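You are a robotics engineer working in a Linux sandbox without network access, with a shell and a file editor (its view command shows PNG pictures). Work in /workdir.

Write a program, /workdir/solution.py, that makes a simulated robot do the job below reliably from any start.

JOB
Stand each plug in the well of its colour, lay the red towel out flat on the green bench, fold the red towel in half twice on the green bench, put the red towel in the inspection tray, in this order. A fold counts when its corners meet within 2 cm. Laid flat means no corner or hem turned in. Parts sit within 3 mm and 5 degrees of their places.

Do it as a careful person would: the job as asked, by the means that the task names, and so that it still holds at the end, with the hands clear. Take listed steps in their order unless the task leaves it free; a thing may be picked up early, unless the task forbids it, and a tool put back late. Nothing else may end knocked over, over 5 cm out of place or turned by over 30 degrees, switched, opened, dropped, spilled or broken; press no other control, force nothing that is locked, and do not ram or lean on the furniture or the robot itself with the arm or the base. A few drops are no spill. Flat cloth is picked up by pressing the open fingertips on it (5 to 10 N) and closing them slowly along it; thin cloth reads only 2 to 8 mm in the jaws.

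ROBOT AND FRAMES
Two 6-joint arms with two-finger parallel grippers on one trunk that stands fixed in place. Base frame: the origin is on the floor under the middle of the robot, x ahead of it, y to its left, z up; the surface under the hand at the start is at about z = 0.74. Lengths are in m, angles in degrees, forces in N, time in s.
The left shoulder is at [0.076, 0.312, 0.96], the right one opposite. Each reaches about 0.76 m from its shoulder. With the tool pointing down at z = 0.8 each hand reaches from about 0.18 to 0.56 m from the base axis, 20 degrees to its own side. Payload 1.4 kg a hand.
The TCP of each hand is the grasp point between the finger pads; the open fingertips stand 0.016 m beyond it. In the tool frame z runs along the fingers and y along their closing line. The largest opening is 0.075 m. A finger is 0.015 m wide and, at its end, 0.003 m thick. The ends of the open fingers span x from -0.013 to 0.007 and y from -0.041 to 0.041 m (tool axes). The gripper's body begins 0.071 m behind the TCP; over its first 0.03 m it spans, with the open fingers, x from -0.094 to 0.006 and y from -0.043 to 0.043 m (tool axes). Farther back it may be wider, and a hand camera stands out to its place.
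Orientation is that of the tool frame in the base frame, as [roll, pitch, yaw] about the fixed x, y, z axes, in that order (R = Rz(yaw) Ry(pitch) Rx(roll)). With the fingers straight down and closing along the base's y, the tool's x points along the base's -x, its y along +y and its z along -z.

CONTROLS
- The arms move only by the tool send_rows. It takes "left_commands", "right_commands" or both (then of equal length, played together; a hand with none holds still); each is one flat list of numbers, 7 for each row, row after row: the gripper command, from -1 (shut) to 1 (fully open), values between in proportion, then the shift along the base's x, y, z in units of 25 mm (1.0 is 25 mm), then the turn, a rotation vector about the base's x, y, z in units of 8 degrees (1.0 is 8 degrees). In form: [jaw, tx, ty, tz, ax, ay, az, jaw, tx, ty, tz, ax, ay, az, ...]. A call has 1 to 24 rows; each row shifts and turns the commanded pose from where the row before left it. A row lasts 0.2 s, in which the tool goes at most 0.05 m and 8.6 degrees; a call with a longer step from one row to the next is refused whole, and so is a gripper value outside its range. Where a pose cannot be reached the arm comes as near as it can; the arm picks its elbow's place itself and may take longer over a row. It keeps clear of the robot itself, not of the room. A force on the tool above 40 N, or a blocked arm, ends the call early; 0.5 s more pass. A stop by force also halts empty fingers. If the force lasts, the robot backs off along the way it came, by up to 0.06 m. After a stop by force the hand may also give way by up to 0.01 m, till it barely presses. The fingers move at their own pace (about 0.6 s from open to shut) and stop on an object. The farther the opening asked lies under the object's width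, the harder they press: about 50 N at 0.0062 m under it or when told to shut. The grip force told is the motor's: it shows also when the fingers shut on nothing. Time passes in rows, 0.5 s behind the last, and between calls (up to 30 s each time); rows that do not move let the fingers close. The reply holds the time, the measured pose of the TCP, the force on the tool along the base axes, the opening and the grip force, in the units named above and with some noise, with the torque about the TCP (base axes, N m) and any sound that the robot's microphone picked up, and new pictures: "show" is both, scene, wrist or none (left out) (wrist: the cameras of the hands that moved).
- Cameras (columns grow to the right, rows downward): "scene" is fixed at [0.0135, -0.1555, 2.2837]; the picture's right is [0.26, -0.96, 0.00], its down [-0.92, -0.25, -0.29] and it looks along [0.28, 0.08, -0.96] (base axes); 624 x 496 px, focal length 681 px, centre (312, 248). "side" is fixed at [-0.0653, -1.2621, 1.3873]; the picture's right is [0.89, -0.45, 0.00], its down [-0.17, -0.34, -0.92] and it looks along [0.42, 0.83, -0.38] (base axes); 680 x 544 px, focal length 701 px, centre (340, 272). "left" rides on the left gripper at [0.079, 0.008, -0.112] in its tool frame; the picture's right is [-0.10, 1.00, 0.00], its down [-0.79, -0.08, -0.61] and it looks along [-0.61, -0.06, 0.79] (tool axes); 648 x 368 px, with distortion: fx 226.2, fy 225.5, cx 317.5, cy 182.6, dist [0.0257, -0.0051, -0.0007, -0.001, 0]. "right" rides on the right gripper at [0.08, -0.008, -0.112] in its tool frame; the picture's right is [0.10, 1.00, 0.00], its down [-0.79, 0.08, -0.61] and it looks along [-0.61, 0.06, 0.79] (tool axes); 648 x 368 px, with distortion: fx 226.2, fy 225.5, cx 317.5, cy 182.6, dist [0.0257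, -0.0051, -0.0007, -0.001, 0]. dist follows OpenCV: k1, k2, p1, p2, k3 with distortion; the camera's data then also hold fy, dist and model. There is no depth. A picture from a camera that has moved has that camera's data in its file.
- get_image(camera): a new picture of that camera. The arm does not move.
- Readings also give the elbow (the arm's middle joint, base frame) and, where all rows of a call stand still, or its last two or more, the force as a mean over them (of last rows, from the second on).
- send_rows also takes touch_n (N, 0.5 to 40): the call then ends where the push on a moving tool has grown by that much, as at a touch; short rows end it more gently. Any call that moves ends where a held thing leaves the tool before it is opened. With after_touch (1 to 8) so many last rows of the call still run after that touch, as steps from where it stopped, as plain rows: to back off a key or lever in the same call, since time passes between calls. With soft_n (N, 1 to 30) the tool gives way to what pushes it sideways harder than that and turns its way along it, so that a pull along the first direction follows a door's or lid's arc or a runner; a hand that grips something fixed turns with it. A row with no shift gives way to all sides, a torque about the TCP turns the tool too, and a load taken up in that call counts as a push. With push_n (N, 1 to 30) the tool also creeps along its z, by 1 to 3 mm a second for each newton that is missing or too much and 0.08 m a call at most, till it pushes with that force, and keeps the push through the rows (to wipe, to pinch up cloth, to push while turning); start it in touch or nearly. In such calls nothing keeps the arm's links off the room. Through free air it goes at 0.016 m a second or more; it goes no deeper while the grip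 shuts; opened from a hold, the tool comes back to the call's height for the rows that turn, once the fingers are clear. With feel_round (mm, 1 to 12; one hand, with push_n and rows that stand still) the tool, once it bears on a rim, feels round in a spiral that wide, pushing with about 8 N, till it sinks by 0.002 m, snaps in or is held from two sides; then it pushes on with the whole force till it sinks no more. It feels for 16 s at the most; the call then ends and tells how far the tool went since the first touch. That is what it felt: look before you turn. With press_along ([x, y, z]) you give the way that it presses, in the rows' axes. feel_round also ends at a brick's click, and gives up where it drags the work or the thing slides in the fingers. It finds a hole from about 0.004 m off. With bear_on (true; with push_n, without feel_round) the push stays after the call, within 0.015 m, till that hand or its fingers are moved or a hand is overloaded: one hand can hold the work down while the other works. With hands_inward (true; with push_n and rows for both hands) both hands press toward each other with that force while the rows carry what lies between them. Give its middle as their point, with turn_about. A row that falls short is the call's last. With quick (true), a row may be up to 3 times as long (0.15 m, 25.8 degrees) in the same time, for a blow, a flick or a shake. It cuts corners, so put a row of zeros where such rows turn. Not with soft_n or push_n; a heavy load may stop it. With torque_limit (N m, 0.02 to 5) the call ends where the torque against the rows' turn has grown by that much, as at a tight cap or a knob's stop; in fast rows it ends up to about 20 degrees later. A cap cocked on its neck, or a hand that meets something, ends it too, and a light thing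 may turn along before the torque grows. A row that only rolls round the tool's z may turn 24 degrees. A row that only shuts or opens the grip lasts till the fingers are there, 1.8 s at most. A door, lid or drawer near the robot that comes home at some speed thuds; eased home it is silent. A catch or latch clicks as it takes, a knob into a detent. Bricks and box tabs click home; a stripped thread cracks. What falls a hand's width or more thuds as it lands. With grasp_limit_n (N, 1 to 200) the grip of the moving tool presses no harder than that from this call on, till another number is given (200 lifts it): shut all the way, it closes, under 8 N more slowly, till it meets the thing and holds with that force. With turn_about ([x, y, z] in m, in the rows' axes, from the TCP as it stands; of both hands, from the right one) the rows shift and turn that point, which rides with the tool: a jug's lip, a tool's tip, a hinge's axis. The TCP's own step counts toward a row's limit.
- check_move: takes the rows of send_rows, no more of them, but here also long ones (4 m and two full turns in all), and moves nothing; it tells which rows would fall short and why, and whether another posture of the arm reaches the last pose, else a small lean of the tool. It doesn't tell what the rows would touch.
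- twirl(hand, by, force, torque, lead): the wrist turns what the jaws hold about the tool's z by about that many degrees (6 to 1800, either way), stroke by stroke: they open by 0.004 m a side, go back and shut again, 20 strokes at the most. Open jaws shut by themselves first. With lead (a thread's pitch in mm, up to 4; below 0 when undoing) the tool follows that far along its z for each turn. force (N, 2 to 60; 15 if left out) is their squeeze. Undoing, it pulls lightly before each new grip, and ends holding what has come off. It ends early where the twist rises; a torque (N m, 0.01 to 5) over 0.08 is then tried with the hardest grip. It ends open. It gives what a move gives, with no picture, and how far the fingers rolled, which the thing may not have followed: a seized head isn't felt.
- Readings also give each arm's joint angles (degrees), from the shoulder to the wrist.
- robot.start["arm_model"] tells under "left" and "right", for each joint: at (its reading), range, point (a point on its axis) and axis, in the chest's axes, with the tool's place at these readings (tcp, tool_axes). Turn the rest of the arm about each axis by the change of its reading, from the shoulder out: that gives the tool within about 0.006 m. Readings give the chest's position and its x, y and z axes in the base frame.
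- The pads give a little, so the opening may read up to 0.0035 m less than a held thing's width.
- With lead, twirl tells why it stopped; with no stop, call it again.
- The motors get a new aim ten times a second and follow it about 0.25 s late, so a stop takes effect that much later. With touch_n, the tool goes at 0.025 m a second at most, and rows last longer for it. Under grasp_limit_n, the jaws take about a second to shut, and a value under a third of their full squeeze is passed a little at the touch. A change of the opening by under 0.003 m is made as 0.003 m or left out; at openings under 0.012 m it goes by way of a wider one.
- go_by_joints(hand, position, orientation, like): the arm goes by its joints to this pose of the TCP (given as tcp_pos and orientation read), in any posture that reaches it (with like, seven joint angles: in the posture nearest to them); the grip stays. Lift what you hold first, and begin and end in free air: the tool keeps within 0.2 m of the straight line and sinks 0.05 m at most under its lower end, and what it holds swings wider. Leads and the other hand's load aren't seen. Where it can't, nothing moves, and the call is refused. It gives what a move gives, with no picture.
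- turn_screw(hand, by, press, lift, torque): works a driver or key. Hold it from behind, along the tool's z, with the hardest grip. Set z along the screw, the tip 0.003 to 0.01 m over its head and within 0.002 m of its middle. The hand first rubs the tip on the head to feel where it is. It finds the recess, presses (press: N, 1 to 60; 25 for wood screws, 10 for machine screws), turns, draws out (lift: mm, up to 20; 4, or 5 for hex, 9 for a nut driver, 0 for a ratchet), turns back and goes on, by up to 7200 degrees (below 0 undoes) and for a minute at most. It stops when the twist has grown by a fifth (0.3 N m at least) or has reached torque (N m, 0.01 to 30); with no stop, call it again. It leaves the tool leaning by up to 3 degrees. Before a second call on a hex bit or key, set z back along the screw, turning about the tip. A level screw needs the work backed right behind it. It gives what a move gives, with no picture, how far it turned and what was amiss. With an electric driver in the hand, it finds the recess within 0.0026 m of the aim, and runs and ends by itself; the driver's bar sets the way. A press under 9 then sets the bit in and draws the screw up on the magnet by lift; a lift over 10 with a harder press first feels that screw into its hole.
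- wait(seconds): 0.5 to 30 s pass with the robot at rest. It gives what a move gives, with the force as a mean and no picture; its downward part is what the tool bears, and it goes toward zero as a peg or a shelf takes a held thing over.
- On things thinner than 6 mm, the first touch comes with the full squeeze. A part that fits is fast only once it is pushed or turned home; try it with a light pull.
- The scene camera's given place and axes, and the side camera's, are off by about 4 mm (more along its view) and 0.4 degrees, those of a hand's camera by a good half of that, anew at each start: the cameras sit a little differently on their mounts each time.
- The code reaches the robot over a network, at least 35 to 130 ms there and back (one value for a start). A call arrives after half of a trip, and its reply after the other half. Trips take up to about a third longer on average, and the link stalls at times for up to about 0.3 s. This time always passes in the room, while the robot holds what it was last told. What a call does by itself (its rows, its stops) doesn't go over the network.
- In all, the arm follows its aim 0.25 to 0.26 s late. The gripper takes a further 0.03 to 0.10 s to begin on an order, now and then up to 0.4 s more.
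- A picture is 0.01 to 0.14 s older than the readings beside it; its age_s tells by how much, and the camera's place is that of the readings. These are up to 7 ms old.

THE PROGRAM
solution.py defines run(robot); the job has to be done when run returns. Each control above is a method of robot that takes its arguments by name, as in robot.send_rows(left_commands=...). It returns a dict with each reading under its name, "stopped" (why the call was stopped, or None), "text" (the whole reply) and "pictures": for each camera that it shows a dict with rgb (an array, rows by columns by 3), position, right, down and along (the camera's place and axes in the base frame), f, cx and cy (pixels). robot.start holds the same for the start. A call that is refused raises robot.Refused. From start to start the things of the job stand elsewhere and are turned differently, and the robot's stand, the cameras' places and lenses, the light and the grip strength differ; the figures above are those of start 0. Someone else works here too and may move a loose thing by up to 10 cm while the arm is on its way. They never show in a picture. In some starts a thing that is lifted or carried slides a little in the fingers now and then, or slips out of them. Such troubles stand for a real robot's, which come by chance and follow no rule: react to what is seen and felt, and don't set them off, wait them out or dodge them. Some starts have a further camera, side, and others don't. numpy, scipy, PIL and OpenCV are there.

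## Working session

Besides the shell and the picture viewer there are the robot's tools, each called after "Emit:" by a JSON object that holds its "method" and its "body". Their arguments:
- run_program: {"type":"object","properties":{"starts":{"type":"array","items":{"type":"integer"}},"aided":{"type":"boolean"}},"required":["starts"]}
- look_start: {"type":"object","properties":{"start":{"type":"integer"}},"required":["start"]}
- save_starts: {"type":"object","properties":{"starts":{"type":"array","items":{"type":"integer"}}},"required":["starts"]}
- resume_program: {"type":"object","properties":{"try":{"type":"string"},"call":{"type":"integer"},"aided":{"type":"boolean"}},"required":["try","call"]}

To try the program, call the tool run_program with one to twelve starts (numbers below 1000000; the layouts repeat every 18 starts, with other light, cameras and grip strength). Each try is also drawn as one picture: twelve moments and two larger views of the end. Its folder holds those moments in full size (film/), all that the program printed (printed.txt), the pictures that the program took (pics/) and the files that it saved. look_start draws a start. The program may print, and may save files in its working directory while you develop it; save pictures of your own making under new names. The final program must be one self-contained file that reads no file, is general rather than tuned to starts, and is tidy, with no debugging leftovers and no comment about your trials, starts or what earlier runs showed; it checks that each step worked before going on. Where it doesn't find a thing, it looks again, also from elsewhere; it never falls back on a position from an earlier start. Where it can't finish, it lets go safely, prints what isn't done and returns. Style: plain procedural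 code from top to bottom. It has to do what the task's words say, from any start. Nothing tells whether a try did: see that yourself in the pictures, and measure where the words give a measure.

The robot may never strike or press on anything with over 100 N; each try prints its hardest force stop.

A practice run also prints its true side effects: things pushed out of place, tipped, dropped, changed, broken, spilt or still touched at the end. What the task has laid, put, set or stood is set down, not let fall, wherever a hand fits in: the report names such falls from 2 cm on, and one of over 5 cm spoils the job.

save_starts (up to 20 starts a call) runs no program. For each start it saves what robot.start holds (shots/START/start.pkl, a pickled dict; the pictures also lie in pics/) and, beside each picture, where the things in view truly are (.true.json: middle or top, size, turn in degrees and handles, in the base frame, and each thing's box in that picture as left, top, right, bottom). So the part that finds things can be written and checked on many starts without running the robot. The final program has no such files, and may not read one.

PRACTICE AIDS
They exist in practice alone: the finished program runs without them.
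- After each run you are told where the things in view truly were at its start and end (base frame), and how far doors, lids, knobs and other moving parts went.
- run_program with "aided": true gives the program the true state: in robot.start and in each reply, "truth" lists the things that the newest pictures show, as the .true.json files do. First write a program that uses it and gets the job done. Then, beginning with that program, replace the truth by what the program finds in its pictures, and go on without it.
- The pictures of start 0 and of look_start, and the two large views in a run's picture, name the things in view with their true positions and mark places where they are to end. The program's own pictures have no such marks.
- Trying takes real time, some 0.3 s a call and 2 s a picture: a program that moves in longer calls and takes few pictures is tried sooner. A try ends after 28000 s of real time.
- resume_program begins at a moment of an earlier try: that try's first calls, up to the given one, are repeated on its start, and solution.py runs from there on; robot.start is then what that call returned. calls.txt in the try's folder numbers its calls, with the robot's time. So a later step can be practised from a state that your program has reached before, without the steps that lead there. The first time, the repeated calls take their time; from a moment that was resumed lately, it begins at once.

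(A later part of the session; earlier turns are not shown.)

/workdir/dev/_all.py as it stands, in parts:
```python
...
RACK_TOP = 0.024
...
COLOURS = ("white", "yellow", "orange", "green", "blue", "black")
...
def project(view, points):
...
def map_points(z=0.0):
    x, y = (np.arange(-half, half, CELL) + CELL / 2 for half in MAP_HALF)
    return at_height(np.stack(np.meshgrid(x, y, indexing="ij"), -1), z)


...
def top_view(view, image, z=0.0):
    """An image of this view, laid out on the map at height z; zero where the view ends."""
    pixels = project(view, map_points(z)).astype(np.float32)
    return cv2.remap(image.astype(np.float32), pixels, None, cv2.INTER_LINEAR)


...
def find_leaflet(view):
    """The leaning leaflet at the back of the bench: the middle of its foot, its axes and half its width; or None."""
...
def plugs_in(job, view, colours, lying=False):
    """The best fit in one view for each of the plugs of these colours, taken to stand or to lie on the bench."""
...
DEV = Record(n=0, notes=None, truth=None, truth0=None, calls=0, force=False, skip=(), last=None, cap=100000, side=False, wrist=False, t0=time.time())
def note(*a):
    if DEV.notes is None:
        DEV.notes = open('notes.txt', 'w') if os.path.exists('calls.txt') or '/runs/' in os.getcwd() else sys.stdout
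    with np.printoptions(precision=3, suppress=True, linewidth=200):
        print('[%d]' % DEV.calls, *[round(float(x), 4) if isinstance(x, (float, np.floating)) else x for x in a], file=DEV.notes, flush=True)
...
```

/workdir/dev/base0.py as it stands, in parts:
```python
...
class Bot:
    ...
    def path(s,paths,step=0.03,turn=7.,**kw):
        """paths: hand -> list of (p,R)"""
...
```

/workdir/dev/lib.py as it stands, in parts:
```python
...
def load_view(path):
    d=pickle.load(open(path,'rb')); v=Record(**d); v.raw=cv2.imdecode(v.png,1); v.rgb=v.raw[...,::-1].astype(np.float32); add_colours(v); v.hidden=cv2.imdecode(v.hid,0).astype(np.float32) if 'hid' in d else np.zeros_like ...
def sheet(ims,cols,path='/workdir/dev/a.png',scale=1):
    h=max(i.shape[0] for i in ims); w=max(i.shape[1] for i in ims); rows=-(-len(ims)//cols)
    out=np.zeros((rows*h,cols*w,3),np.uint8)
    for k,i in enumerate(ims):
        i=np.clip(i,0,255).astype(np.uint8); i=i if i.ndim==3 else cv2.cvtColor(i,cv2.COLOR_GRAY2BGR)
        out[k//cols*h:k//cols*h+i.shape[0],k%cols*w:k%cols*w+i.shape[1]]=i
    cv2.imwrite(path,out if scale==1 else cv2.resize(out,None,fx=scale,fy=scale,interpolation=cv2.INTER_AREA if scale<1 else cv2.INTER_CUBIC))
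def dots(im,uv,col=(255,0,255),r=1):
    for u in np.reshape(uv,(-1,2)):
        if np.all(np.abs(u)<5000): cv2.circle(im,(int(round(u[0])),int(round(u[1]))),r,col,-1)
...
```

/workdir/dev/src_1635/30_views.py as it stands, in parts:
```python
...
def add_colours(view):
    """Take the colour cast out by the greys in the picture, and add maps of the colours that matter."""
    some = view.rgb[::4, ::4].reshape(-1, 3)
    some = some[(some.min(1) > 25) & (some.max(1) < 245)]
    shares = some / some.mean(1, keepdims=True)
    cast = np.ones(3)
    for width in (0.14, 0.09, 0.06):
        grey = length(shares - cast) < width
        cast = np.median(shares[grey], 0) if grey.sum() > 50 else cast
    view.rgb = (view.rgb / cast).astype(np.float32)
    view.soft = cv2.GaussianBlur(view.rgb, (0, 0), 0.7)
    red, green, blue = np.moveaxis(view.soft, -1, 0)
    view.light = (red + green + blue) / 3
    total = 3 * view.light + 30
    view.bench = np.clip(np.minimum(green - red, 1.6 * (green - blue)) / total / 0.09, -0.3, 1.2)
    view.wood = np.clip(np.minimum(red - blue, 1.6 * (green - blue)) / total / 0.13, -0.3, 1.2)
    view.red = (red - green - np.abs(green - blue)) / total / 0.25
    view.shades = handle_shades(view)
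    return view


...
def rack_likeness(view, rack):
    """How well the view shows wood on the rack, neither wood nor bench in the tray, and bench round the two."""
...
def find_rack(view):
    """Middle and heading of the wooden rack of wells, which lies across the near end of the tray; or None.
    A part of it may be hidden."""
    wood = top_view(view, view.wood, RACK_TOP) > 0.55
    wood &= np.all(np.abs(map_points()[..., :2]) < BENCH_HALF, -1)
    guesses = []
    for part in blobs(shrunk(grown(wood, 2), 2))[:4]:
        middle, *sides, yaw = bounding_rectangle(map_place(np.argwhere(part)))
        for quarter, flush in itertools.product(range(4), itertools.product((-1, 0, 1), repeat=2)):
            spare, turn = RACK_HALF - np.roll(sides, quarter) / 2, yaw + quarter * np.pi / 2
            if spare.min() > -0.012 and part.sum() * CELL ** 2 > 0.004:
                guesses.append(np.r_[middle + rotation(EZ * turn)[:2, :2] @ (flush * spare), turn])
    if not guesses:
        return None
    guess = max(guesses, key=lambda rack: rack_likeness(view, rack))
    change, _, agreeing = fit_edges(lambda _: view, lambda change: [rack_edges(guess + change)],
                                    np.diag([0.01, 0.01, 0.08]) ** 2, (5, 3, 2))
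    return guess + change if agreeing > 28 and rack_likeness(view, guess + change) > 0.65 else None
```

View /workdir/dev/a.png

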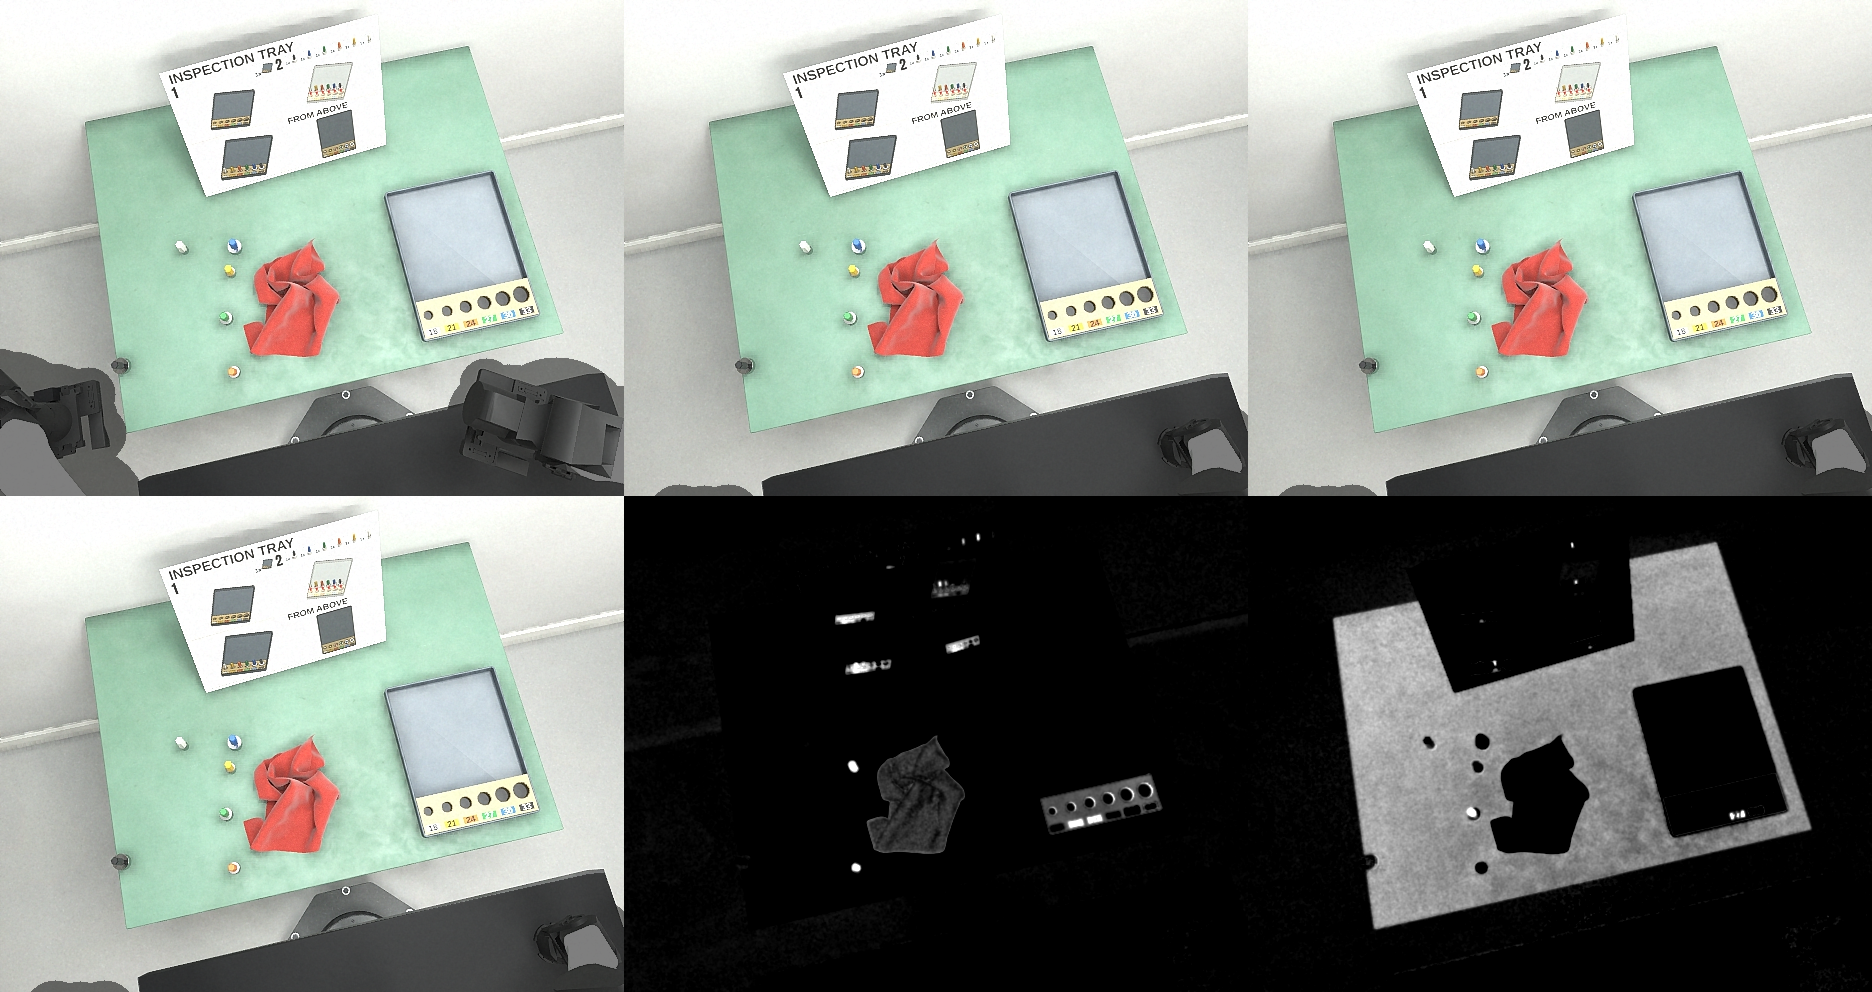

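```bash
cd /workdir && ls shots | tr '\n' ' '; cat > dev/u2.py <<'E'
import sys; sys.path.insert(0,'/workdir/dev')
from lib import *
import re
seen=set()
for f in sorted(glob.glob('runs/0[6-9]*/v/00[1-2]_scene.pkl')+glob.glob('runs/0[0-5]*/v/001_scene.pkl')):
    s=re.findall(r'start(\d+)',f)[0]
    if s in seen: continue
    try: v=load_view(f)
    except Exception as e: continue
    if not getattr(v,'truth0',None): continue
    seen.add(s)
    g=v.bench>0.35
    w=top_view(v,v.wood,RACK_TOP); L=top_view(v,v.light,RACK_TOP); P=map_points()
    m=(np.abs(P[...,0]+0.255)<0.02)&(np.abs(P[...,1]+0.29)<0.10)
    ww=w[m]; k=(ww>np.percentile(ww,45))&(ww<np.percentile(ww,85))
    print(s, 'bench %.2f light %.0f | wood %.2f light %.0f | red %.2f'%(np.median(v.bench[g]),np.median(v.light[g]),np.median(ww[k]),np.median(L[m][k]), np.median(v.red[v.red>0.3])))
E
python3 dev/u2.py | sort -k5 -n | column -c 200
```

```text
0 1 10 11 12 13 14 15 16 17 2 3 4 5 6 7 8 9 bash: column: command not found
```

```bash
cd /workdir && cat src/55_handles.py; sed -n 38,60p runs/064_start29/notes.txt | cut -c1-220; cat runs/064_start29/printed.txt
```

```text
# ---------------------------------------------------------------- seeing the plugs

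def ramp(values, zero, one):
    return np.clip((values - zero) / (one - zero), 0, 1)


def handle_shades(view):
    """For each colour, how much each pixel looks like the handle of that plug."""
    red, green, blue = np.moveaxis(view.soft, -1, 0) / (3 * view.light + 12)
    greenness, on_bench = green - (red + blue) / 2, view.bench > 0.6
    usual_light, usual_green = (np.median(chart[on_bench]) if on_bench.sum() > 500 else guess
                                for chart, guess in ((view.light, 120.0), (greenness, 0.1)))
    ground = (on_bench & (greenness < usual_green + 0.03) | (view.wood > 0.6) & (blue > 0.18)).astype(np.float32)
    spread = lambda chart: cv2.blur(cv2.blur(chart, (31, 31)), (31, 31))
    bright = view.light * (spread(ground) + 0.03) / (spread(ground * view.light) + 0.03 * usual_light)
    grey = ramp(np.maximum(np.abs(green - red), np.abs(red - blue) * 0.6), 0.065, 0.025)
    warm = (green - blue) / np.maximum(red - blue, 0.02)
    return {"white": grey * ramp(bright, 0.55, 0.85),
            "yellow": ramp(red - blue, 0.12, 0.24) * ramp(warm, 0.52, 0.66) * ramp(warm, 1.3, 1.0),
            "orange": ramp(red - blue, 0.12, 0.26) * ramp(warm, 0.10, 0.24) * ramp(warm, 0.62, 0.50),
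            "green": np.maximum(ramp(greenness, usual_green + 0.02, usual_green + 0.09),
                                ramp(np.minimum(green - red, green - blue), 0.02, 0.06) * ramp(bright, 0.65, 0.45)),
            "blue": ramp(blue - red, 0.04, 0.16) * ramp(blue - green, -0.02, 0.05),
            "black": ramp(bright, 0.85, 0.5) * ramp(length(np.stack([green - red, green - blue], -1)), 0.09, 0.04)}


def handle_scores(view, colour, feet, ups, blur):
    """How well plugs with these feet (middles of their undersides) and axes fit the map of their colour: just inside the
    handle's outline and over its middle, against just outside it. The steel foot is a mirror and counts little,
    but where it lies on its side it has to hide the bench."""
    sight = feet + GRIP_HEIGHT * ups - view.place
    blur = max(blur, 0.0012, 1.1 * length(sight).mean() / view.focal[0])
    side = unit(np.cross(ups, sight))
    fore = np.cross(side, ups)
    fore = fore * -np.sign(np.sum(fore * sight, 1) * np.sum(ups * sight, 1))[:, None]
    arc = np.linspace(0, np.pi, 11)
    outward = np.vstack([np.stack([np.cos(arc), 0.8 * np.sin(arc), 0.8 * np.sin(arc)], 1), np.repeat([-EX, EX], 6, 0)])
    outline = np.vstack([at_height(HANDLE_RADIUS * np.stack([np.cos(arc), np.sin(arc)], 1), PLUG_TOP - 0.0005)]
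                        + [[[way * HANDLE_RADIUS, 0, z] for z in np.linspace(0.028, PLUG_TOP - 0.003, 6)] for way in (-1, 1)])
    middle = np.array([[0, -0.6 * HANDLE_RADIUS, z] for z in np.linspace(0.026, PLUG_TOP - 0.002, 6)])

    def shade_at(shape):
        points = feet[:, None] + shape @ np.stack([side, fore, ups], 1)
        pixels = project(view, points)
        return sample(view.shades[colour], pixels), in_picture(view, pixels) & (sample(view.hidden, pixels) < 0.5), points

    inside, seen_in, _ = shade_at(outline - blur * outward)
    outside, seen_out, points = shade_at(outline + blur * outward)
    far, seen_far, _ = shade_at(outline + (2 * blur + 0.001) * outward)
    body, seen_body, _ = shade_at(middle)
    off_foot = length(np.cross(unit(points - view.place), (feet + FOOT_TOP * ups - view.place)[:, None]))
    weight = 0.2 + 0.8 * ramp(off_foot - FOOT_RADIUS[colour], -0.003, 0.001)
    seen = weight * (seen_in & seen_out)
    rim = np.sum((inside - (outside + np.where(seen_far, far, outside)) / 2) * seen, 1)
    rim /= np.maximum(seen.sum(1), 0.65 * weight.sum(1))
    shine = FOOT_RADIUS[colour] * unit(np.cross(np.cross(ups, EZ - unit(sight)), ups))
    steel = project(view, (feet + shine)[:, None] + ups[:, None] * [[0.005], [0.010], [0.015]])
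    bare = np.maximum(ramp(sample(view.bench, steel), 0.4, 0.8), sample(view.shades[colour], steel) * (colour in COLOURS[1:5]))
    return (rim * (0.3 + 0.7 * np.sum(body * seen_body, 1) / np.maximum(seen_body.sum(1), 4))
            * (1 - 0.5 * bare.mean(1) * ramp(ups[:, 2], 0.8, 0.5)))


def fit_plug(views, colour, guess, spread, rough=False):
    """The best fit of a plug to some views. The guess is of its handle's middle (x, y, z), its tilt, and the heading
    of that tilt; the spread tells how far each of these may be off."""
    guess, spread = np.array(guess, float), np.array(spread, float)
    while True:
        counts = np.select([spread == 0, spread > 2], [1, 19], 9 if np.count_nonzero(spread) < 4 else 5)
        grid = np.stack(np.meshgrid(*[np.linspace(-1, 1, n) for n in counts]), -1).reshape(-1, 5)
        trials = guess + grid * spread
        tilt, turn = trials[:, 3:].T
        ups = np.stack([np.sin(tilt) * np.cos(turn), np.sin(tilt) * np.sin(turn), np.cos(tilt)], 1)
        feet = trials[:, :3] - GRIP_HEIGHT * ups
        scores = np.mean([handle_scores(view, colour, feet, ups, spread[0] / 5) for view in views], 0)
        best = np.argmax(scores - 0.001 * length(grid))
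        if rough or spread[0] < 0.001:
            return Record(score=scores[best], foot=feet[best], up=ups[best])
        guess, spread = trials[best], spread * 2.5 / np.maximum(counts - 1, 1)


def handle_middle(plug):
    return plug.foot + GRIP_HEIGHT * plug.up


def handle_peaks(view, colour):
    """Pixels in the midst of the patches of a colour, and half the widths of those patches as angles."""
    depth = cv2.distanceTransform((view.shades[colour] > 0.5).astype(np.uint8), cv2.DIST_L2, 3)
    peaks = np.argwhere((view.hidden < 0.5) & (depth > 0) & (depth == cv2.dilate(depth, disc(3))))
    return peaks[:, ::-1], depth[tuple(peaks.T)] / view.focal[0]


def handle_sized(view, places, widths):
    size = widths * ((places - view.place) @ view.axes[:, 2]) / HANDLE_RADIUS
    return (size > 0.4) & (size < 3) & np.all(np.abs(places[..., :2]) < BENCH_HALF + 0.02, -1)


def distinct(places, gap):
    return places[np.sort(np.unique(np.round(places / gap), axis=0, return_index=True)[1])]


def printed_mask(job, view):
    """Where the view shows the rack and the leaflet, whose print looks like plugs."""
    corners = np.array([[-1, -1], [-1, 1], [1, 1], [1, -1]])
    shapes = [in_rack(job.rack, at_height(corners * (RACK_HALF + 0.004), RACK_TOP))]
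    if job.leaflet is not None:
        face = np.array([[0, y * job.leaflet.half, 0.155 * (1 + z)] for y, z in corners])
        shapes.append(job.leaflet.foot + face @ job.leaflet.axes.T)
    return np.any([shape_mask(view, shape) for shape in shapes], 0)


def plugs_in(job, view, colours, lying=False):
    """The best fit in one view for each of the plugs of these colours, taken to stand or to lie on the bench."""
    printed, found = printed_mask(job, view), {}
    for colour in sorted(colours, key=lambda colour: colour in ("white", "black")):
        pixels, widths = handle_peaks(view, colour)
        if len(pixels) == 0:
            continue
        places = on_plane(view, pixels, LYING_HEIGHT if lying else GRIP_HEIGHT)
        places = distinct(places[handle_sized(view, places, widths) & ~printed[tuple(pixels.T[::-1])]], 0.008)
        guesses = [[*place, lying * LYING_TILT[colour], 0] for place in places if tray_height(job, place, 0.002) < RACK_TOP]
        spread = [0.016, 0.016, 0, 0, lying * np.pi]
        guesses.sort(key=lambda guess: -fit_plug([view], colour, guess, spread, rough=True).score)
        fits = [fit_plug([view], colour, guess, spread) for guess in guesses[:4]]
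        fits = [fit for fit in fits if fit.score > 0.3 and np.all(np.abs(fit.foot[:2]) < BENCH_HALF + 0.005)
                and all(length(fit.foot - other.foot) > 0.024 or fit.score > other.score + 0.2 for other in found.values())]
        if fits:
            found[colour] = max(fits, key=lambda fit: fit.score)
    return found


def plug_in_two(job, views, colour, near):
    """The best fit of a plug where two views both show its colour: standing, lying, or propped on towel or tray."""
    (first, first_widths), (second, second_widths) = (handle_peaks(view, colour) for view in views)
    if len(first) == 0 or len(second) == 0:
        return None
    one, two = rays(views[0], first)[:, None], rays(views[1], second)[None]
    base, normal = views[1].place - views[0].place, np.cross(one, two)
    on_one, on_two = (view.place + ray * (np.sum(np.cross(base, other) * normal, -1) / (length(normal) ** 2 + 1e-9))[..., None]
                      for view, ray, other in zip(views, (one, two), (two, one)))
    places = (on_one + on_two) / 2
    places = places[(length(on_one - on_two) < 0.014) & (places[..., 2] < 0.12) & (leaflet_distance(job, places) > 0.01)
                    & (places[..., 2] > tray_height(job, places, 0.002) + 0.003)
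                    & handle_sized(views[0], places, first_widths[:, None]) & handle_sized(views[1], places, second_widths)]
    searches, by_towel = [], grown(job.towel_map, 10)
    for x, y, z in distinct(places[np.argsort(length(places - near))], 0.012)[:12]:
        ground = float(tray_height(job, [x, y]))
        if z > 0.022:
            searches.append((0, [x, y, max(z, GRIP_HEIGHT), 0, 0], [0.014, 0.014, 0.014, 0, 0]))
        if z < ground + 0.022:
            searches.append((0, [x, y, ground + LYING_HEIGHT, LYING_TILT[colour], 0], [0.02, 0.02, 0, 0, np.pi]))
        if map_value(by_towel, [x, y]) > 0.5 or tray_height(job, [x, y], 0.03) == RACK_TOP:
            searches.append((0.12, [x, y, z, 1.0, 0], [0.012, 0.012, 0.012, 0.7, np.pi]))
    searches.sort(key=lambda search: search[0] - fit_plug(views, colour, *search[1:], rough=True).score)
    fits = [(doubt, fit_plug(views, colour, *search)) for doubt, *search in searches[:5]]
    return max(fits, key=lambda entry: entry[1].score - entry[0])[1] if fits else None


def fit_foot(view, colour, foot, up, spread):
    """Where the foot of a held plug is, from the near arcs of its two rims, given a guess and its spread along x, y, z."""
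    toward = unit(np.cross(up, np.cross(view.place - foot, up)))
    arc = np.array([np.cos(a) * toward + np.sin(a) * np.cross(up, toward) for a in np.radians(np.arange(-72, 73, 6))])
    radius = FOOT_RADIUS[colour]
    rims = [(radius - 0.0008) * arc + FOOT_TOP * up, (radius - 0.0002) * arc + 0.0008 * up]
    frame = np.stack([toward, np.cross(up, toward), up])
    grid = np.stack(np.meshgrid(np.linspace(-1, 1, 25), np.linspace(-1, 1, 7), np.linspace(-1, 1, 7)), -1).reshape(-1, 3)
    shade = np.log(view.soft + 15)
    off = np.zeros(3)
    for span in (3 * spread, 0.7 * spread):
        offs = off + grid * span
        scores = -0.012 * np.sum((offs / spread) ** 2, 1)
        for lower, rim in enumerate(rims):
            points = foot + (offs @ frame)[:, None] + rim
            pixels = project(view, points)
            outward = unit(project(view, points + 0.001 * arc) - pixels)
            step = sample(shade, pixels - 1.3 * outward) - sample(shade, pixels + 1.3 * outward)
            step = step.mean(-1) if lower else length(step) / np.sqrt(3)
            scores += np.mean(np.tanh(step / 0.6) * (sample(view.gripper, pixels) < 0.5), 1)
        off = offs[np.argmax(scores)]
    return Record(foot=foot + off @ frame, score=scores.max())
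[35]   tip right 1 [ 0.056 -0.024]
[35] calibrated right [63, 80, 48, 231, 174, 55, 81] [-0.02   0.346 -0.097  1.027 -0.989 -2.016  0.265  0.455  0.499] [ 6.721 -6.958  1.312 -2.742 -1.495  2.645]
[35] CHECKPOINT cal call 35 clock 58.2
[40] view right agree 182 surprise 0.8 [-0.286  0.171  0.364] [-0.002  0.251 -0.1  ]
[40]   plug black None None (array([-0.101,  0.228,  0.028]), 0) None 
[43] view right agree 104 surprise 0.4 [ 0.015  0.298 -0.067] [-0.111 -0.159 -0.045]
[43]   plug black 0.38 [-113.476 -614.326  -13.314] (array([-0.101,  0.228,  0.028]), 0) 94.0 
[45] view right agree 117 surprise 1.7 [ 0.687 -0.139 -0.625] [-0.192  0.236 -0.128]
[45]   plug black 0.63 [ -96.741 -637.682  -17.706] (array([-0.101,  0.228,  0.028]), 0) 51.2524 
[45] PLAN white left 3.6115 [-0.168  0.288  0.   ] [0. 0. 1.] [-0.249 -0.038  0.   ] 12.0
[48] view left agree 41 surprise 0.0 [-0.124  0.07   0.06 ] [0.043 0.001 0.003]
[48]   plug white 0.91 [-0.223  1.632 -0.   ] (array([-0.166,  0.287,  0.028]), 0) 0.0 
[54] gripped left [-0.164  0.289  0.045] F [-1.0, -0.1, 1.8] w 0.0127 58.1 
[58] STOP stopped in row 7 (left hand): the force on the tool changed by as much as was asked; the commanded pose now li
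[58] set down left [-0.247 -0.041  0.046] F [-0.4, 0.7, 1.3] w 0.0127 57.7 stopped in row 7 [ 0.    -0.     0.001]
[60] PLAN white right 0.0512 [-0.249 -0.038  0.   ] [0. 0. 1.] [-0.254 -0.186  0.008] -0.0
[65] view right agree 48 surprise 0.9 [0.506 0.093 0.455] [ 0.187 -0.047 -0.088]
[65]   plug white 0.8 [-0.846  1.963 -0.   ] (array([-0.248, -0.041,  0.028]), 0) 0.0 
[71] gripped right [-0.248 -0.039  0.045] F [0.6, 0.6, -0.8] w 0.013 52.8 
[74] view right agree 234 surprise 0.7 [ 0.278  0.188 -0.422] [ 0.008 -0.161 -0.081]
[74]   rack 150 [-0.007 -0.061 -0.287]
[76] view right agree 202 surprise 0.7 [ 0.576 -0.157 -0.175] [ 0.059 -0.163 -0.038]
[76]   rack 128 [-0.016 -0.037  0.881]
Starting again with the towel: it slipped out of the left hand
Starting again with the towel: it slipped out of the left hand
call cap
```

```bash
cd /workdir && python3 dev/u2.py | sort -k5 -n | paste - - | cut -c1-170; ls runs/064_start29/v | sed -n 15,26p; sed -n 128,138p runs/064_start29/notes.txt | cut -c1-200
```

```text
50 bench 0.65 light 64 | wood 0.69 light 88 | red 1.01	22 bench 0.64 light 95 | wood 0.70 light 129 | red 1.13
56 bench 0.67 light 98 | wood 0.69 light 140 | red 0.99	53 bench 0.66 light 103 | wood 0.70 light 150 | red 0.96
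48 bench 0.69 light 104 | wood 0.69 light 144 | red 0.98	10 bench 0.71 light 105 | wood 0.68 light 144 | red 1.03
31 bench 0.68 light 106 | wood 0.68 light 147 | red 0.99	55 bench 0.64 light 114 | wood 0.71 light 156 | red 1.08
68 bench 0.67 light 117 | wood 0.70 light 160 | red 1.01	47 bench 0.64 light 120 | wood 0.66 light 158 | red 1.04
71 bench 0.65 light 120 | wood 0.67 light 167 | red 0.89	32 bench 0.65 light 121 | wood 0.73 light 150 | red 1.01
61 bench 0.64 light 121 | wood 0.63 light 159 | red 1.02	14 bench 0.65 light 122 | wood 0.64 light 157 | red 1.07
24 bench 0.61 light 124 | wood 0.72 light 156 | red 1.03	29 bench 0.54 light 124 | wood 0.68 light 157 | red 1.03
36 bench 0.72 light 124 | wood 0.66 light 166 | red 1.02	17 bench 0.69 light 127 | wood 0.68 light 176 | red 1.00
27 bench 0.67 light 127 | wood 0.64 light 177 | red 1.09	40 bench 0.65 light 127 | wood 0.68 light 172 | red 1.12
7 bench 0.62 light 127 | wood 0.66 light 169 | red 0.94	15 bench 0.66 light 128 | wood 0.65 light 158 | red 1.04
38 bench 0.66 light 128 | wood 0.66 light 179 | red 0.99	8 bench 0.65 light 128 | wood 0.70 light 172 | red 1.05
65 bench 0.62 light 129 | wood 0.67 light 165 | red 1.01	37 bench 0.71 light 130 | wood 0.65 light 177 | red 1.09
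2 bench 0.66 light 131 | wood 0.67 light 174 | red 1.01	44 bench 0.62 light 131 | wood 0.64 light 184 | red 1.02
5 bench 0.69 light 131 | wood 0.68 light 186 | red 0.98	19 bench 0.66 light 133 | wood 0.67 light 175 | red 1.09
25 bench 0.60 light 133 | wood 0.67 light 179 | red 1.02	42 bench 0.59 light 133 | wood 0.62 light 175 | red 0.98
0 bench 0.64 light 134 | wood 0.61 light 178 | red 1.03	11 bench 0.65 light 134 | wood 0.68 light 176 | red 1.04
16 bench 0.66 light 135 | wood 0.76 light 170 | red 0.96	1 bench 0.62 light 136 | wood 0.64 light 179 | red 1.01
43 bench 0.64 light 136 | wood 0.65 light 185 | red 0.98	54 bench 0.68 light 137 | wood 0.67 light 177 | red 1.05
64 bench 0.59 light 137 | wood 0.70 light 177 | red 0.97	23 bench 0.61 light 138 | wood 0.68 light 183 | red 1.01
26 bench 0.60 light 138 | wood 0.69 light 178 | red 0.97	35 bench 0.63 light 138 | wood 0.67 light 190 | red 0.98
12 bench 0.64 light 139 | wood 0.63 light 184 | red 1.03	57 bench 0.68 light 139 | wood 0.68 light 182 | red 1.03
6 bench 0.68 light 139 | wood 0.64 light 180 | red 1.02	30 bench 0.63 light 141 | wood 0.63 light 190 | red 1.02
21 bench 0.65 light 143 | wood 0.66 light 188 | red 1.01	58 bench 0.62 light 143 | wood 0.68 light 188 | red 1.11
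41 bench 0.68 light 144 | wood 0.66 light 198 | red 0.99	62 bench 0.59 light 145 | wood 0.67 light 195 | red 1.05
4 bench 0.64 light 146 | wood 0.65 light 199 | red 1.09	60 bench 0.61 light 155 | wood 0.62 light 194 | red 0.99
45 bench 0.60 light 198 | wood 0.32 light 242 | red 1.06	
015_right.pkl
016_scene.pkl
017_scene.pkl
018_right.pkl
019_right.pkl
020_right.pkl
021_left.pkl
022_right.pkl
023_right.pkl
024_right.pkl
025_right.pkl
026_left.pkl
[220] down right [-0.254 -0.226  0.054] F [-1.2, -0.1, 1.8] w 0.0148 52.7 stopped in row 7 [0.209 1.308 1.148]
[223] view right agree 109 surprise 0.1 [ 0.04  -0.131 -0.04 ] [ 0.036 -0.035 -0.022]
[223]   plug yellow 0.92 [ 0.072  2.143 -0.   ] (array([-0.254, -0.228,  0.036]), 0) 0.0 [0. 0. 0.]
[230] view left agree 32 surprise 0.3 [-0.018 -0.083  0.127] [ 0.038 -0.126  0.092]
[230] corner moved [0.    0.003 0.   ]
[235] pinched left [-0.271  0.177  0.017] F [-2.1, 1.4, 10.2] w 0.0018 58.0  [-0.271  0.177  0.001]
[248] view left agree 22 surprise 0.1 [-0.159 -0.088  0.248] [0.072 0.055 0.043]
[248] corner moved [-0.002  0.002  0.   ]
[252] pinched left [-0.171  0.326  0.017] F [-2.5, -1.4, 8.5] w 0.0023 38.4  [-0.171  0.326  0.001]
[261] CHECKPOINT plugs call 261 clock 512.5
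[262] TOWEL look [-0.257 -0.046  0.055 -0.163 -0.079  0.003 -0.18  -0.122  0.001 -0.266 -0.019  0.005] open 0.14 top 0.075 gaps [112. 121.  58.  46. 119. 134.]
```

```bash
cd /workdir && python3 - <<'E'
import re
p='src/30_views.py'; s=open(p).read()
s=s.replace("""    view.rgb = (view.rgb / cast).astype(np.float32)
""","""    white = float(255 / cast.max())
    view.rgb = np.minimum(view.rgb / cast, white).astype(np.float32)
""")
s=s.replace("""    view.wood = np.clip(np.minimum(red - blue, 1.6 * (green - blue)) / total / 0.13, -0.3, 1.2)
""","""    view.wood = np.clip(np.minimum(red - blue, 1.6 * (green - blue)) / np.minimum(0.13 * total, 1.3 * (white - blue) + 8), -0.3, 1.2)
""")
s=s.replace("wood = top_view(view, view.wood, RACK_TOP) > 0.55","wood = top_view(view, view.wood, RACK_TOP) > 0.48")
s=s.replace("""    return guess + change if agreeing > 28""","""    note("  find_rack", agreeing, rack_likeness(view, guess + change))  #DEV
    return guess + change if agreeing > 28""")
open(p,'w').write(s)
E
cat > dev/u3.py <<'E'
import sys; sys.path.insert(0,'/workdir/dev')
from lib import *
import re
seen=set(); out=[]
_all.note=lambda *a: out.append(a)
for f in sorted(glob.glob('runs/0[6-9]*/v/00[1-2]_scene.pkl')+glob.glob('runs/0[0-5]*/v/001_scene.pkl')):
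    s=re.findall(r'start(\d+)',f)[0]
    if s in seen: continue
    try: v=load_view(f)
    except Exception as e: continue
    if not getattr(v,'truth0',None): continue
    seen.add(s); out.clear(); r=find_rack(v)
    print(s, r if r is None else 'd %s'%((r-v.rack)*1000).round(1) if v.rack is not None else r.round(3), out and (out[0][1], round(out[0][2],2)))
v=load_view('runs/065_start45/v/002_scene.pkl'); v.job.rack=find_rack(v); v.job.leaflet=find_leaflet(v); print(v.job.leaflet and v.job.leaflet.foot)
print({c:(round(f.score,2),f.foot) for c,f in plugs_in(v.job,v,COLOURS).items()})
v2=load_view('runs/064_start29/v/016_scene.pkl'); print({c:(round(f.score,2),f.foot) for c,f in plugs_in(v2.job,v2,COLOURS).items()})
v3=load_view('runs/064_start29/v/019_right.pkl');v4=load_view('runs/064_start29/v/020_right.pkl')
for w in (v3,v4): dots(w.raw,project(w,np.array([-0.101-0.0967,0.228-0.6377,0.01])),r=2)
sheet([v2.raw,v2.shades['black']*255,cv2.imread('runs/065_start45/pics/000_left.png'),v3.raw,v4.raw,np.clip(v.wood,0,1)*255],3)
E
python3 dev/u3.py | paste - - | cut -c1-400
```

```text
Traceback (most recent call last):
  File "/workdir/dev/u3.py", line 5, in <module>
    _all.note=lambda *a: out.append(a)
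    ^^^^
NameError: name '_all' is not defined
```

View /workdir/dev/a.png

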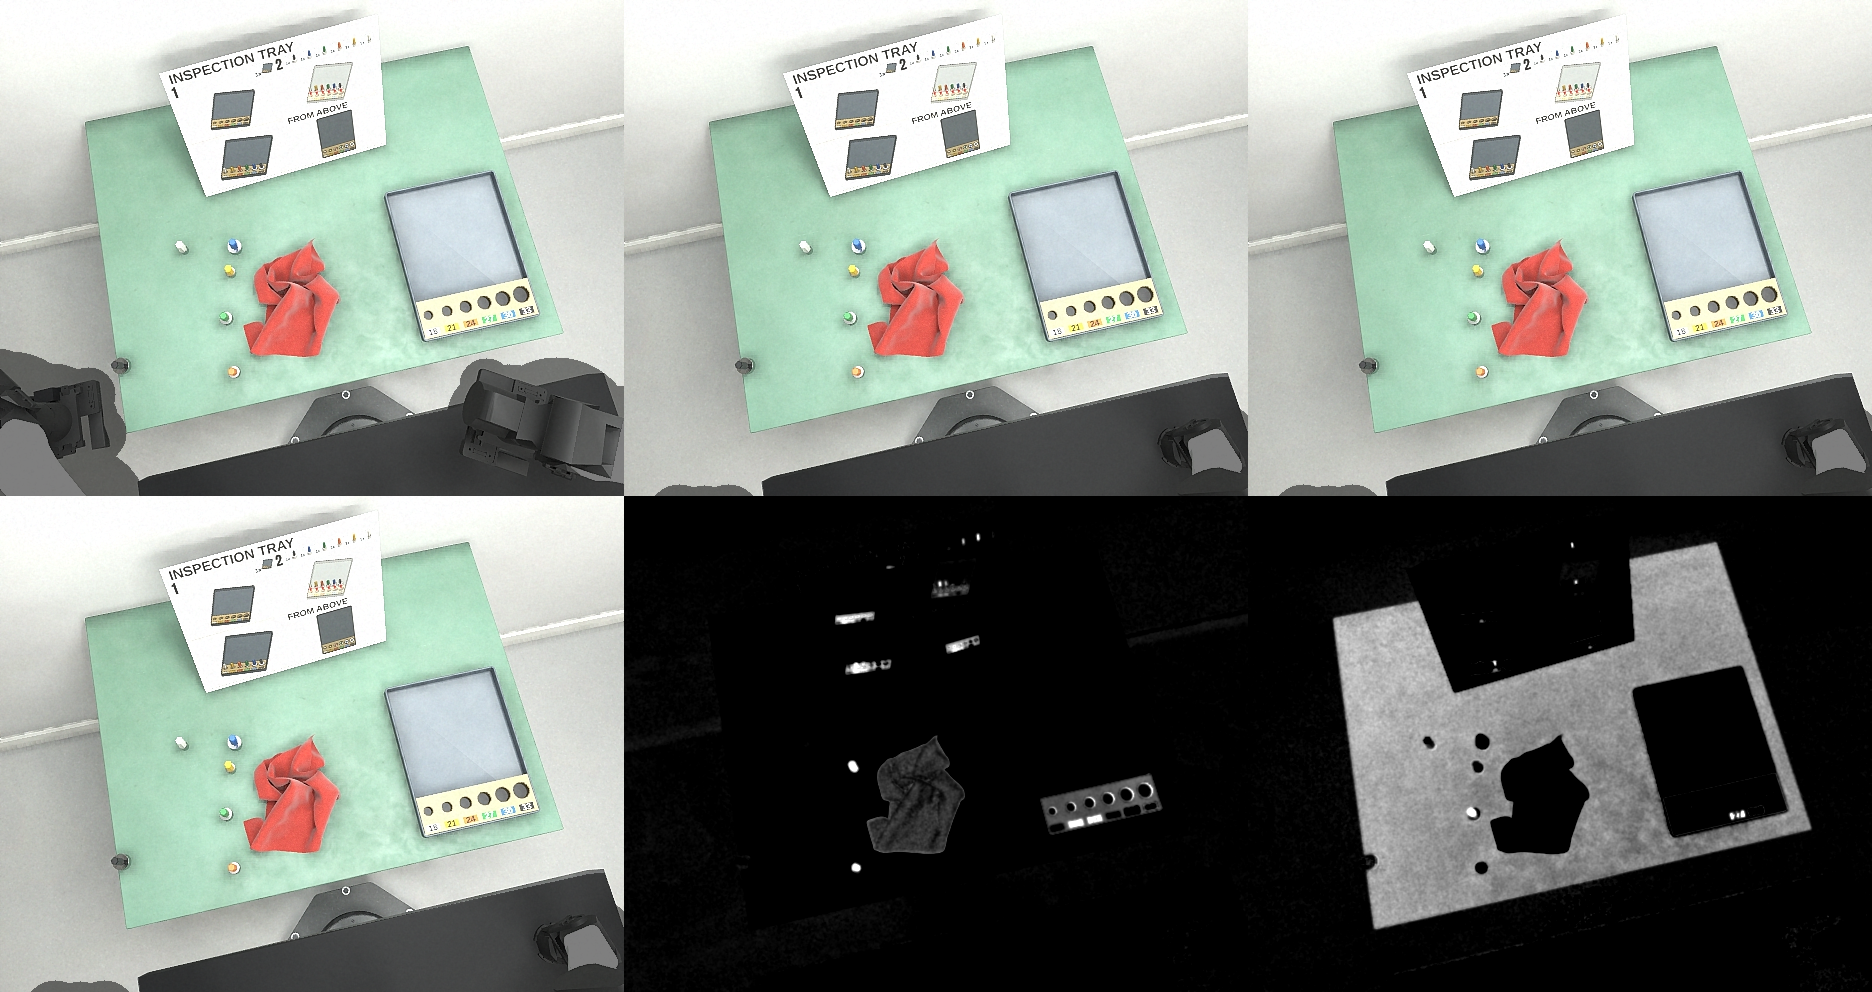

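```bash
cd /workdir && sed -i 's/^import re$/import re, _all/' dev/u3.py && python3 dev/u3.py | paste - - | cut -c1-500
```

```text
0 [-0.259 -0.289  6.285] (64, np.float64(1.05))	5 [-0.26  -0.289  0.   ] (67, np.float64(1.2))
10 [-0.262 -0.289 -0.   ] (75, np.float64(1.19))	12 [-0.262 -0.291  6.284] (71, np.float64(1.06))
14 [-0.26  -0.291  0.001] (71, np.float64(1.06))	16 [-0.262 -0.291  6.282] (56, np.float64(1.31))
15 [-0.262 -0.289  0.001] (40, np.float64(1.1))	19 [-0.261 -0.289 -0.001] (71, np.float64(1.17))
21 [-0.261 -0.289  6.283] (71, np.float64(1.12))	1 [-0.262 -0.289  0.002] (62, np.float64(1.13))
11 [-0.261 -0.288  6.281] (70, np.float64(1.19))	17 [-0.263 -0.288  6.284] (69, np.float64(1.15))
2 [-0.26  -0.289  6.283] (70, np.float64(1.15))	4 [-0.26  -0.289  6.284] (66, np.float64(1.12))
6 [-0.261 -0.29   6.283] (59, np.float64(1.12))	7 [-0.262 -0.289  6.282] (67, np.float64(1.11))
8 [-0.26  -0.289  0.003] (72, np.float64(1.18))	22 [-0.261 -0.289  0.001] (80, np.float64(1.19))
23 [-0.263 -0.289 -0.   ] (72, np.float64(1.13))	24 [-0.262 -0.288  6.283] (70, np.float64(1.2))
25 [-0.262 -0.287  6.281] (64, np.float64(1.14))	26 [-0.262 -0.288  6.285] (64, np.float64(1.2))
27 [-0.262 -0.291  0.001] (76, np.float64(1.06))	29 [-0.262 -0.288  0.002] (63, np.float64(1.1))
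30 [-0.262 -0.291  6.283] (69, np.float64(1.03))	31 [-0.263 -0.288  6.284] (64, np.float64(1.19))
32 [-0.261 -0.289  6.292] (62, np.float64(1.22))	35 [-0.26  -0.289  0.   ] (68, np.float64(1.1))
37 [-0.263 -0.289  6.284] (67, np.float64(1.15))	36 [-0.262 -0.289  6.282] (71, np.float64(1.17))
38 [-0.262 -0.29   6.284] (67, np.float64(1.1))	40 [-0.26  -0.287  0.002] (70, np.float64(1.17))
41 [-0.262 -0.289  6.282] (67, np.float64(1.15))	42 [-0.263 -0.29   0.002] (65, np.float64(1.0))
43 [-0.261 -0.29   6.282] (71, np.float64(1.1))	44 [-0.264 -0.29   6.281] (67, np.float64(1.03))
45 [-0.263 -0.289  0.001] (65, np.float64(1.02))	47 [-0.261 -0.289 -0.   ] (75, np.float64(1.11))
48 [-0.262 -0.289 -0.   ] (68, np.float64(1.2))	50 [-0.261 -0.289  6.285] (69, np.float64(1.21))
53 [-0.262 -0.288  6.282] (62, np.float64(1.18))	54 [-0.262 -0.289  6.282] (69, np.float64(1.16))
55 [-0.262 -0.287 -0.001] (66, np.float64(1.21))	56 [-0.262 -0.287  0.001] (67, np.float64(1.2))
57 [-0.26  -0.289  6.281] (71, np.float64(1.19))	58 [-0.261 -0.289  0.001] (70, np.float64(1.14))
60 [-0.263 -0.289  0.   ] (68, np.float64(1.04))	61 [-0.263 -0.289 -0.   ] (74, np.float64(1.08))
62 [-0.263 -0.288  0.   ] (68, np.float64(1.09))	64 [-0.262 -0.287  6.282] (61, np.float64(1.19))
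65 [-0.262 -0.288  6.284] (64, np.float64(1.2))	68 [-0.262 -0.288  6.285] (67, np.float64(1.22))
71 [-0.262 -0.289  6.284] (66, np.float64(1.1))	[0.126 0.007 0.   ]
{'yellow': (np.float64(0.52), array([-0.079,  0.195, -0.   ])), 'green': (np.float64(0.63), array([-0.17 ,  0.222, -0.   ])), 'blue': (np.float64(0.95), array([-0.024,  0.176, -0.   ])), 'white': (np.float64(0.88), array([-0.003,  0.285, -0.   ])), 'black': (np.float64(0.86), array([-0.219,  0.447, -0.   ]))}	{'yellow': (np.float64(0.87), array([ 0.055,  0.329, -0.   ])), 'orange': (np.float64(0.94), array([-0.103,  0.335, -0.   ])), 'green': (np.float64(0.78), array([-0.289,  0.16 , -0.   ])), 
```

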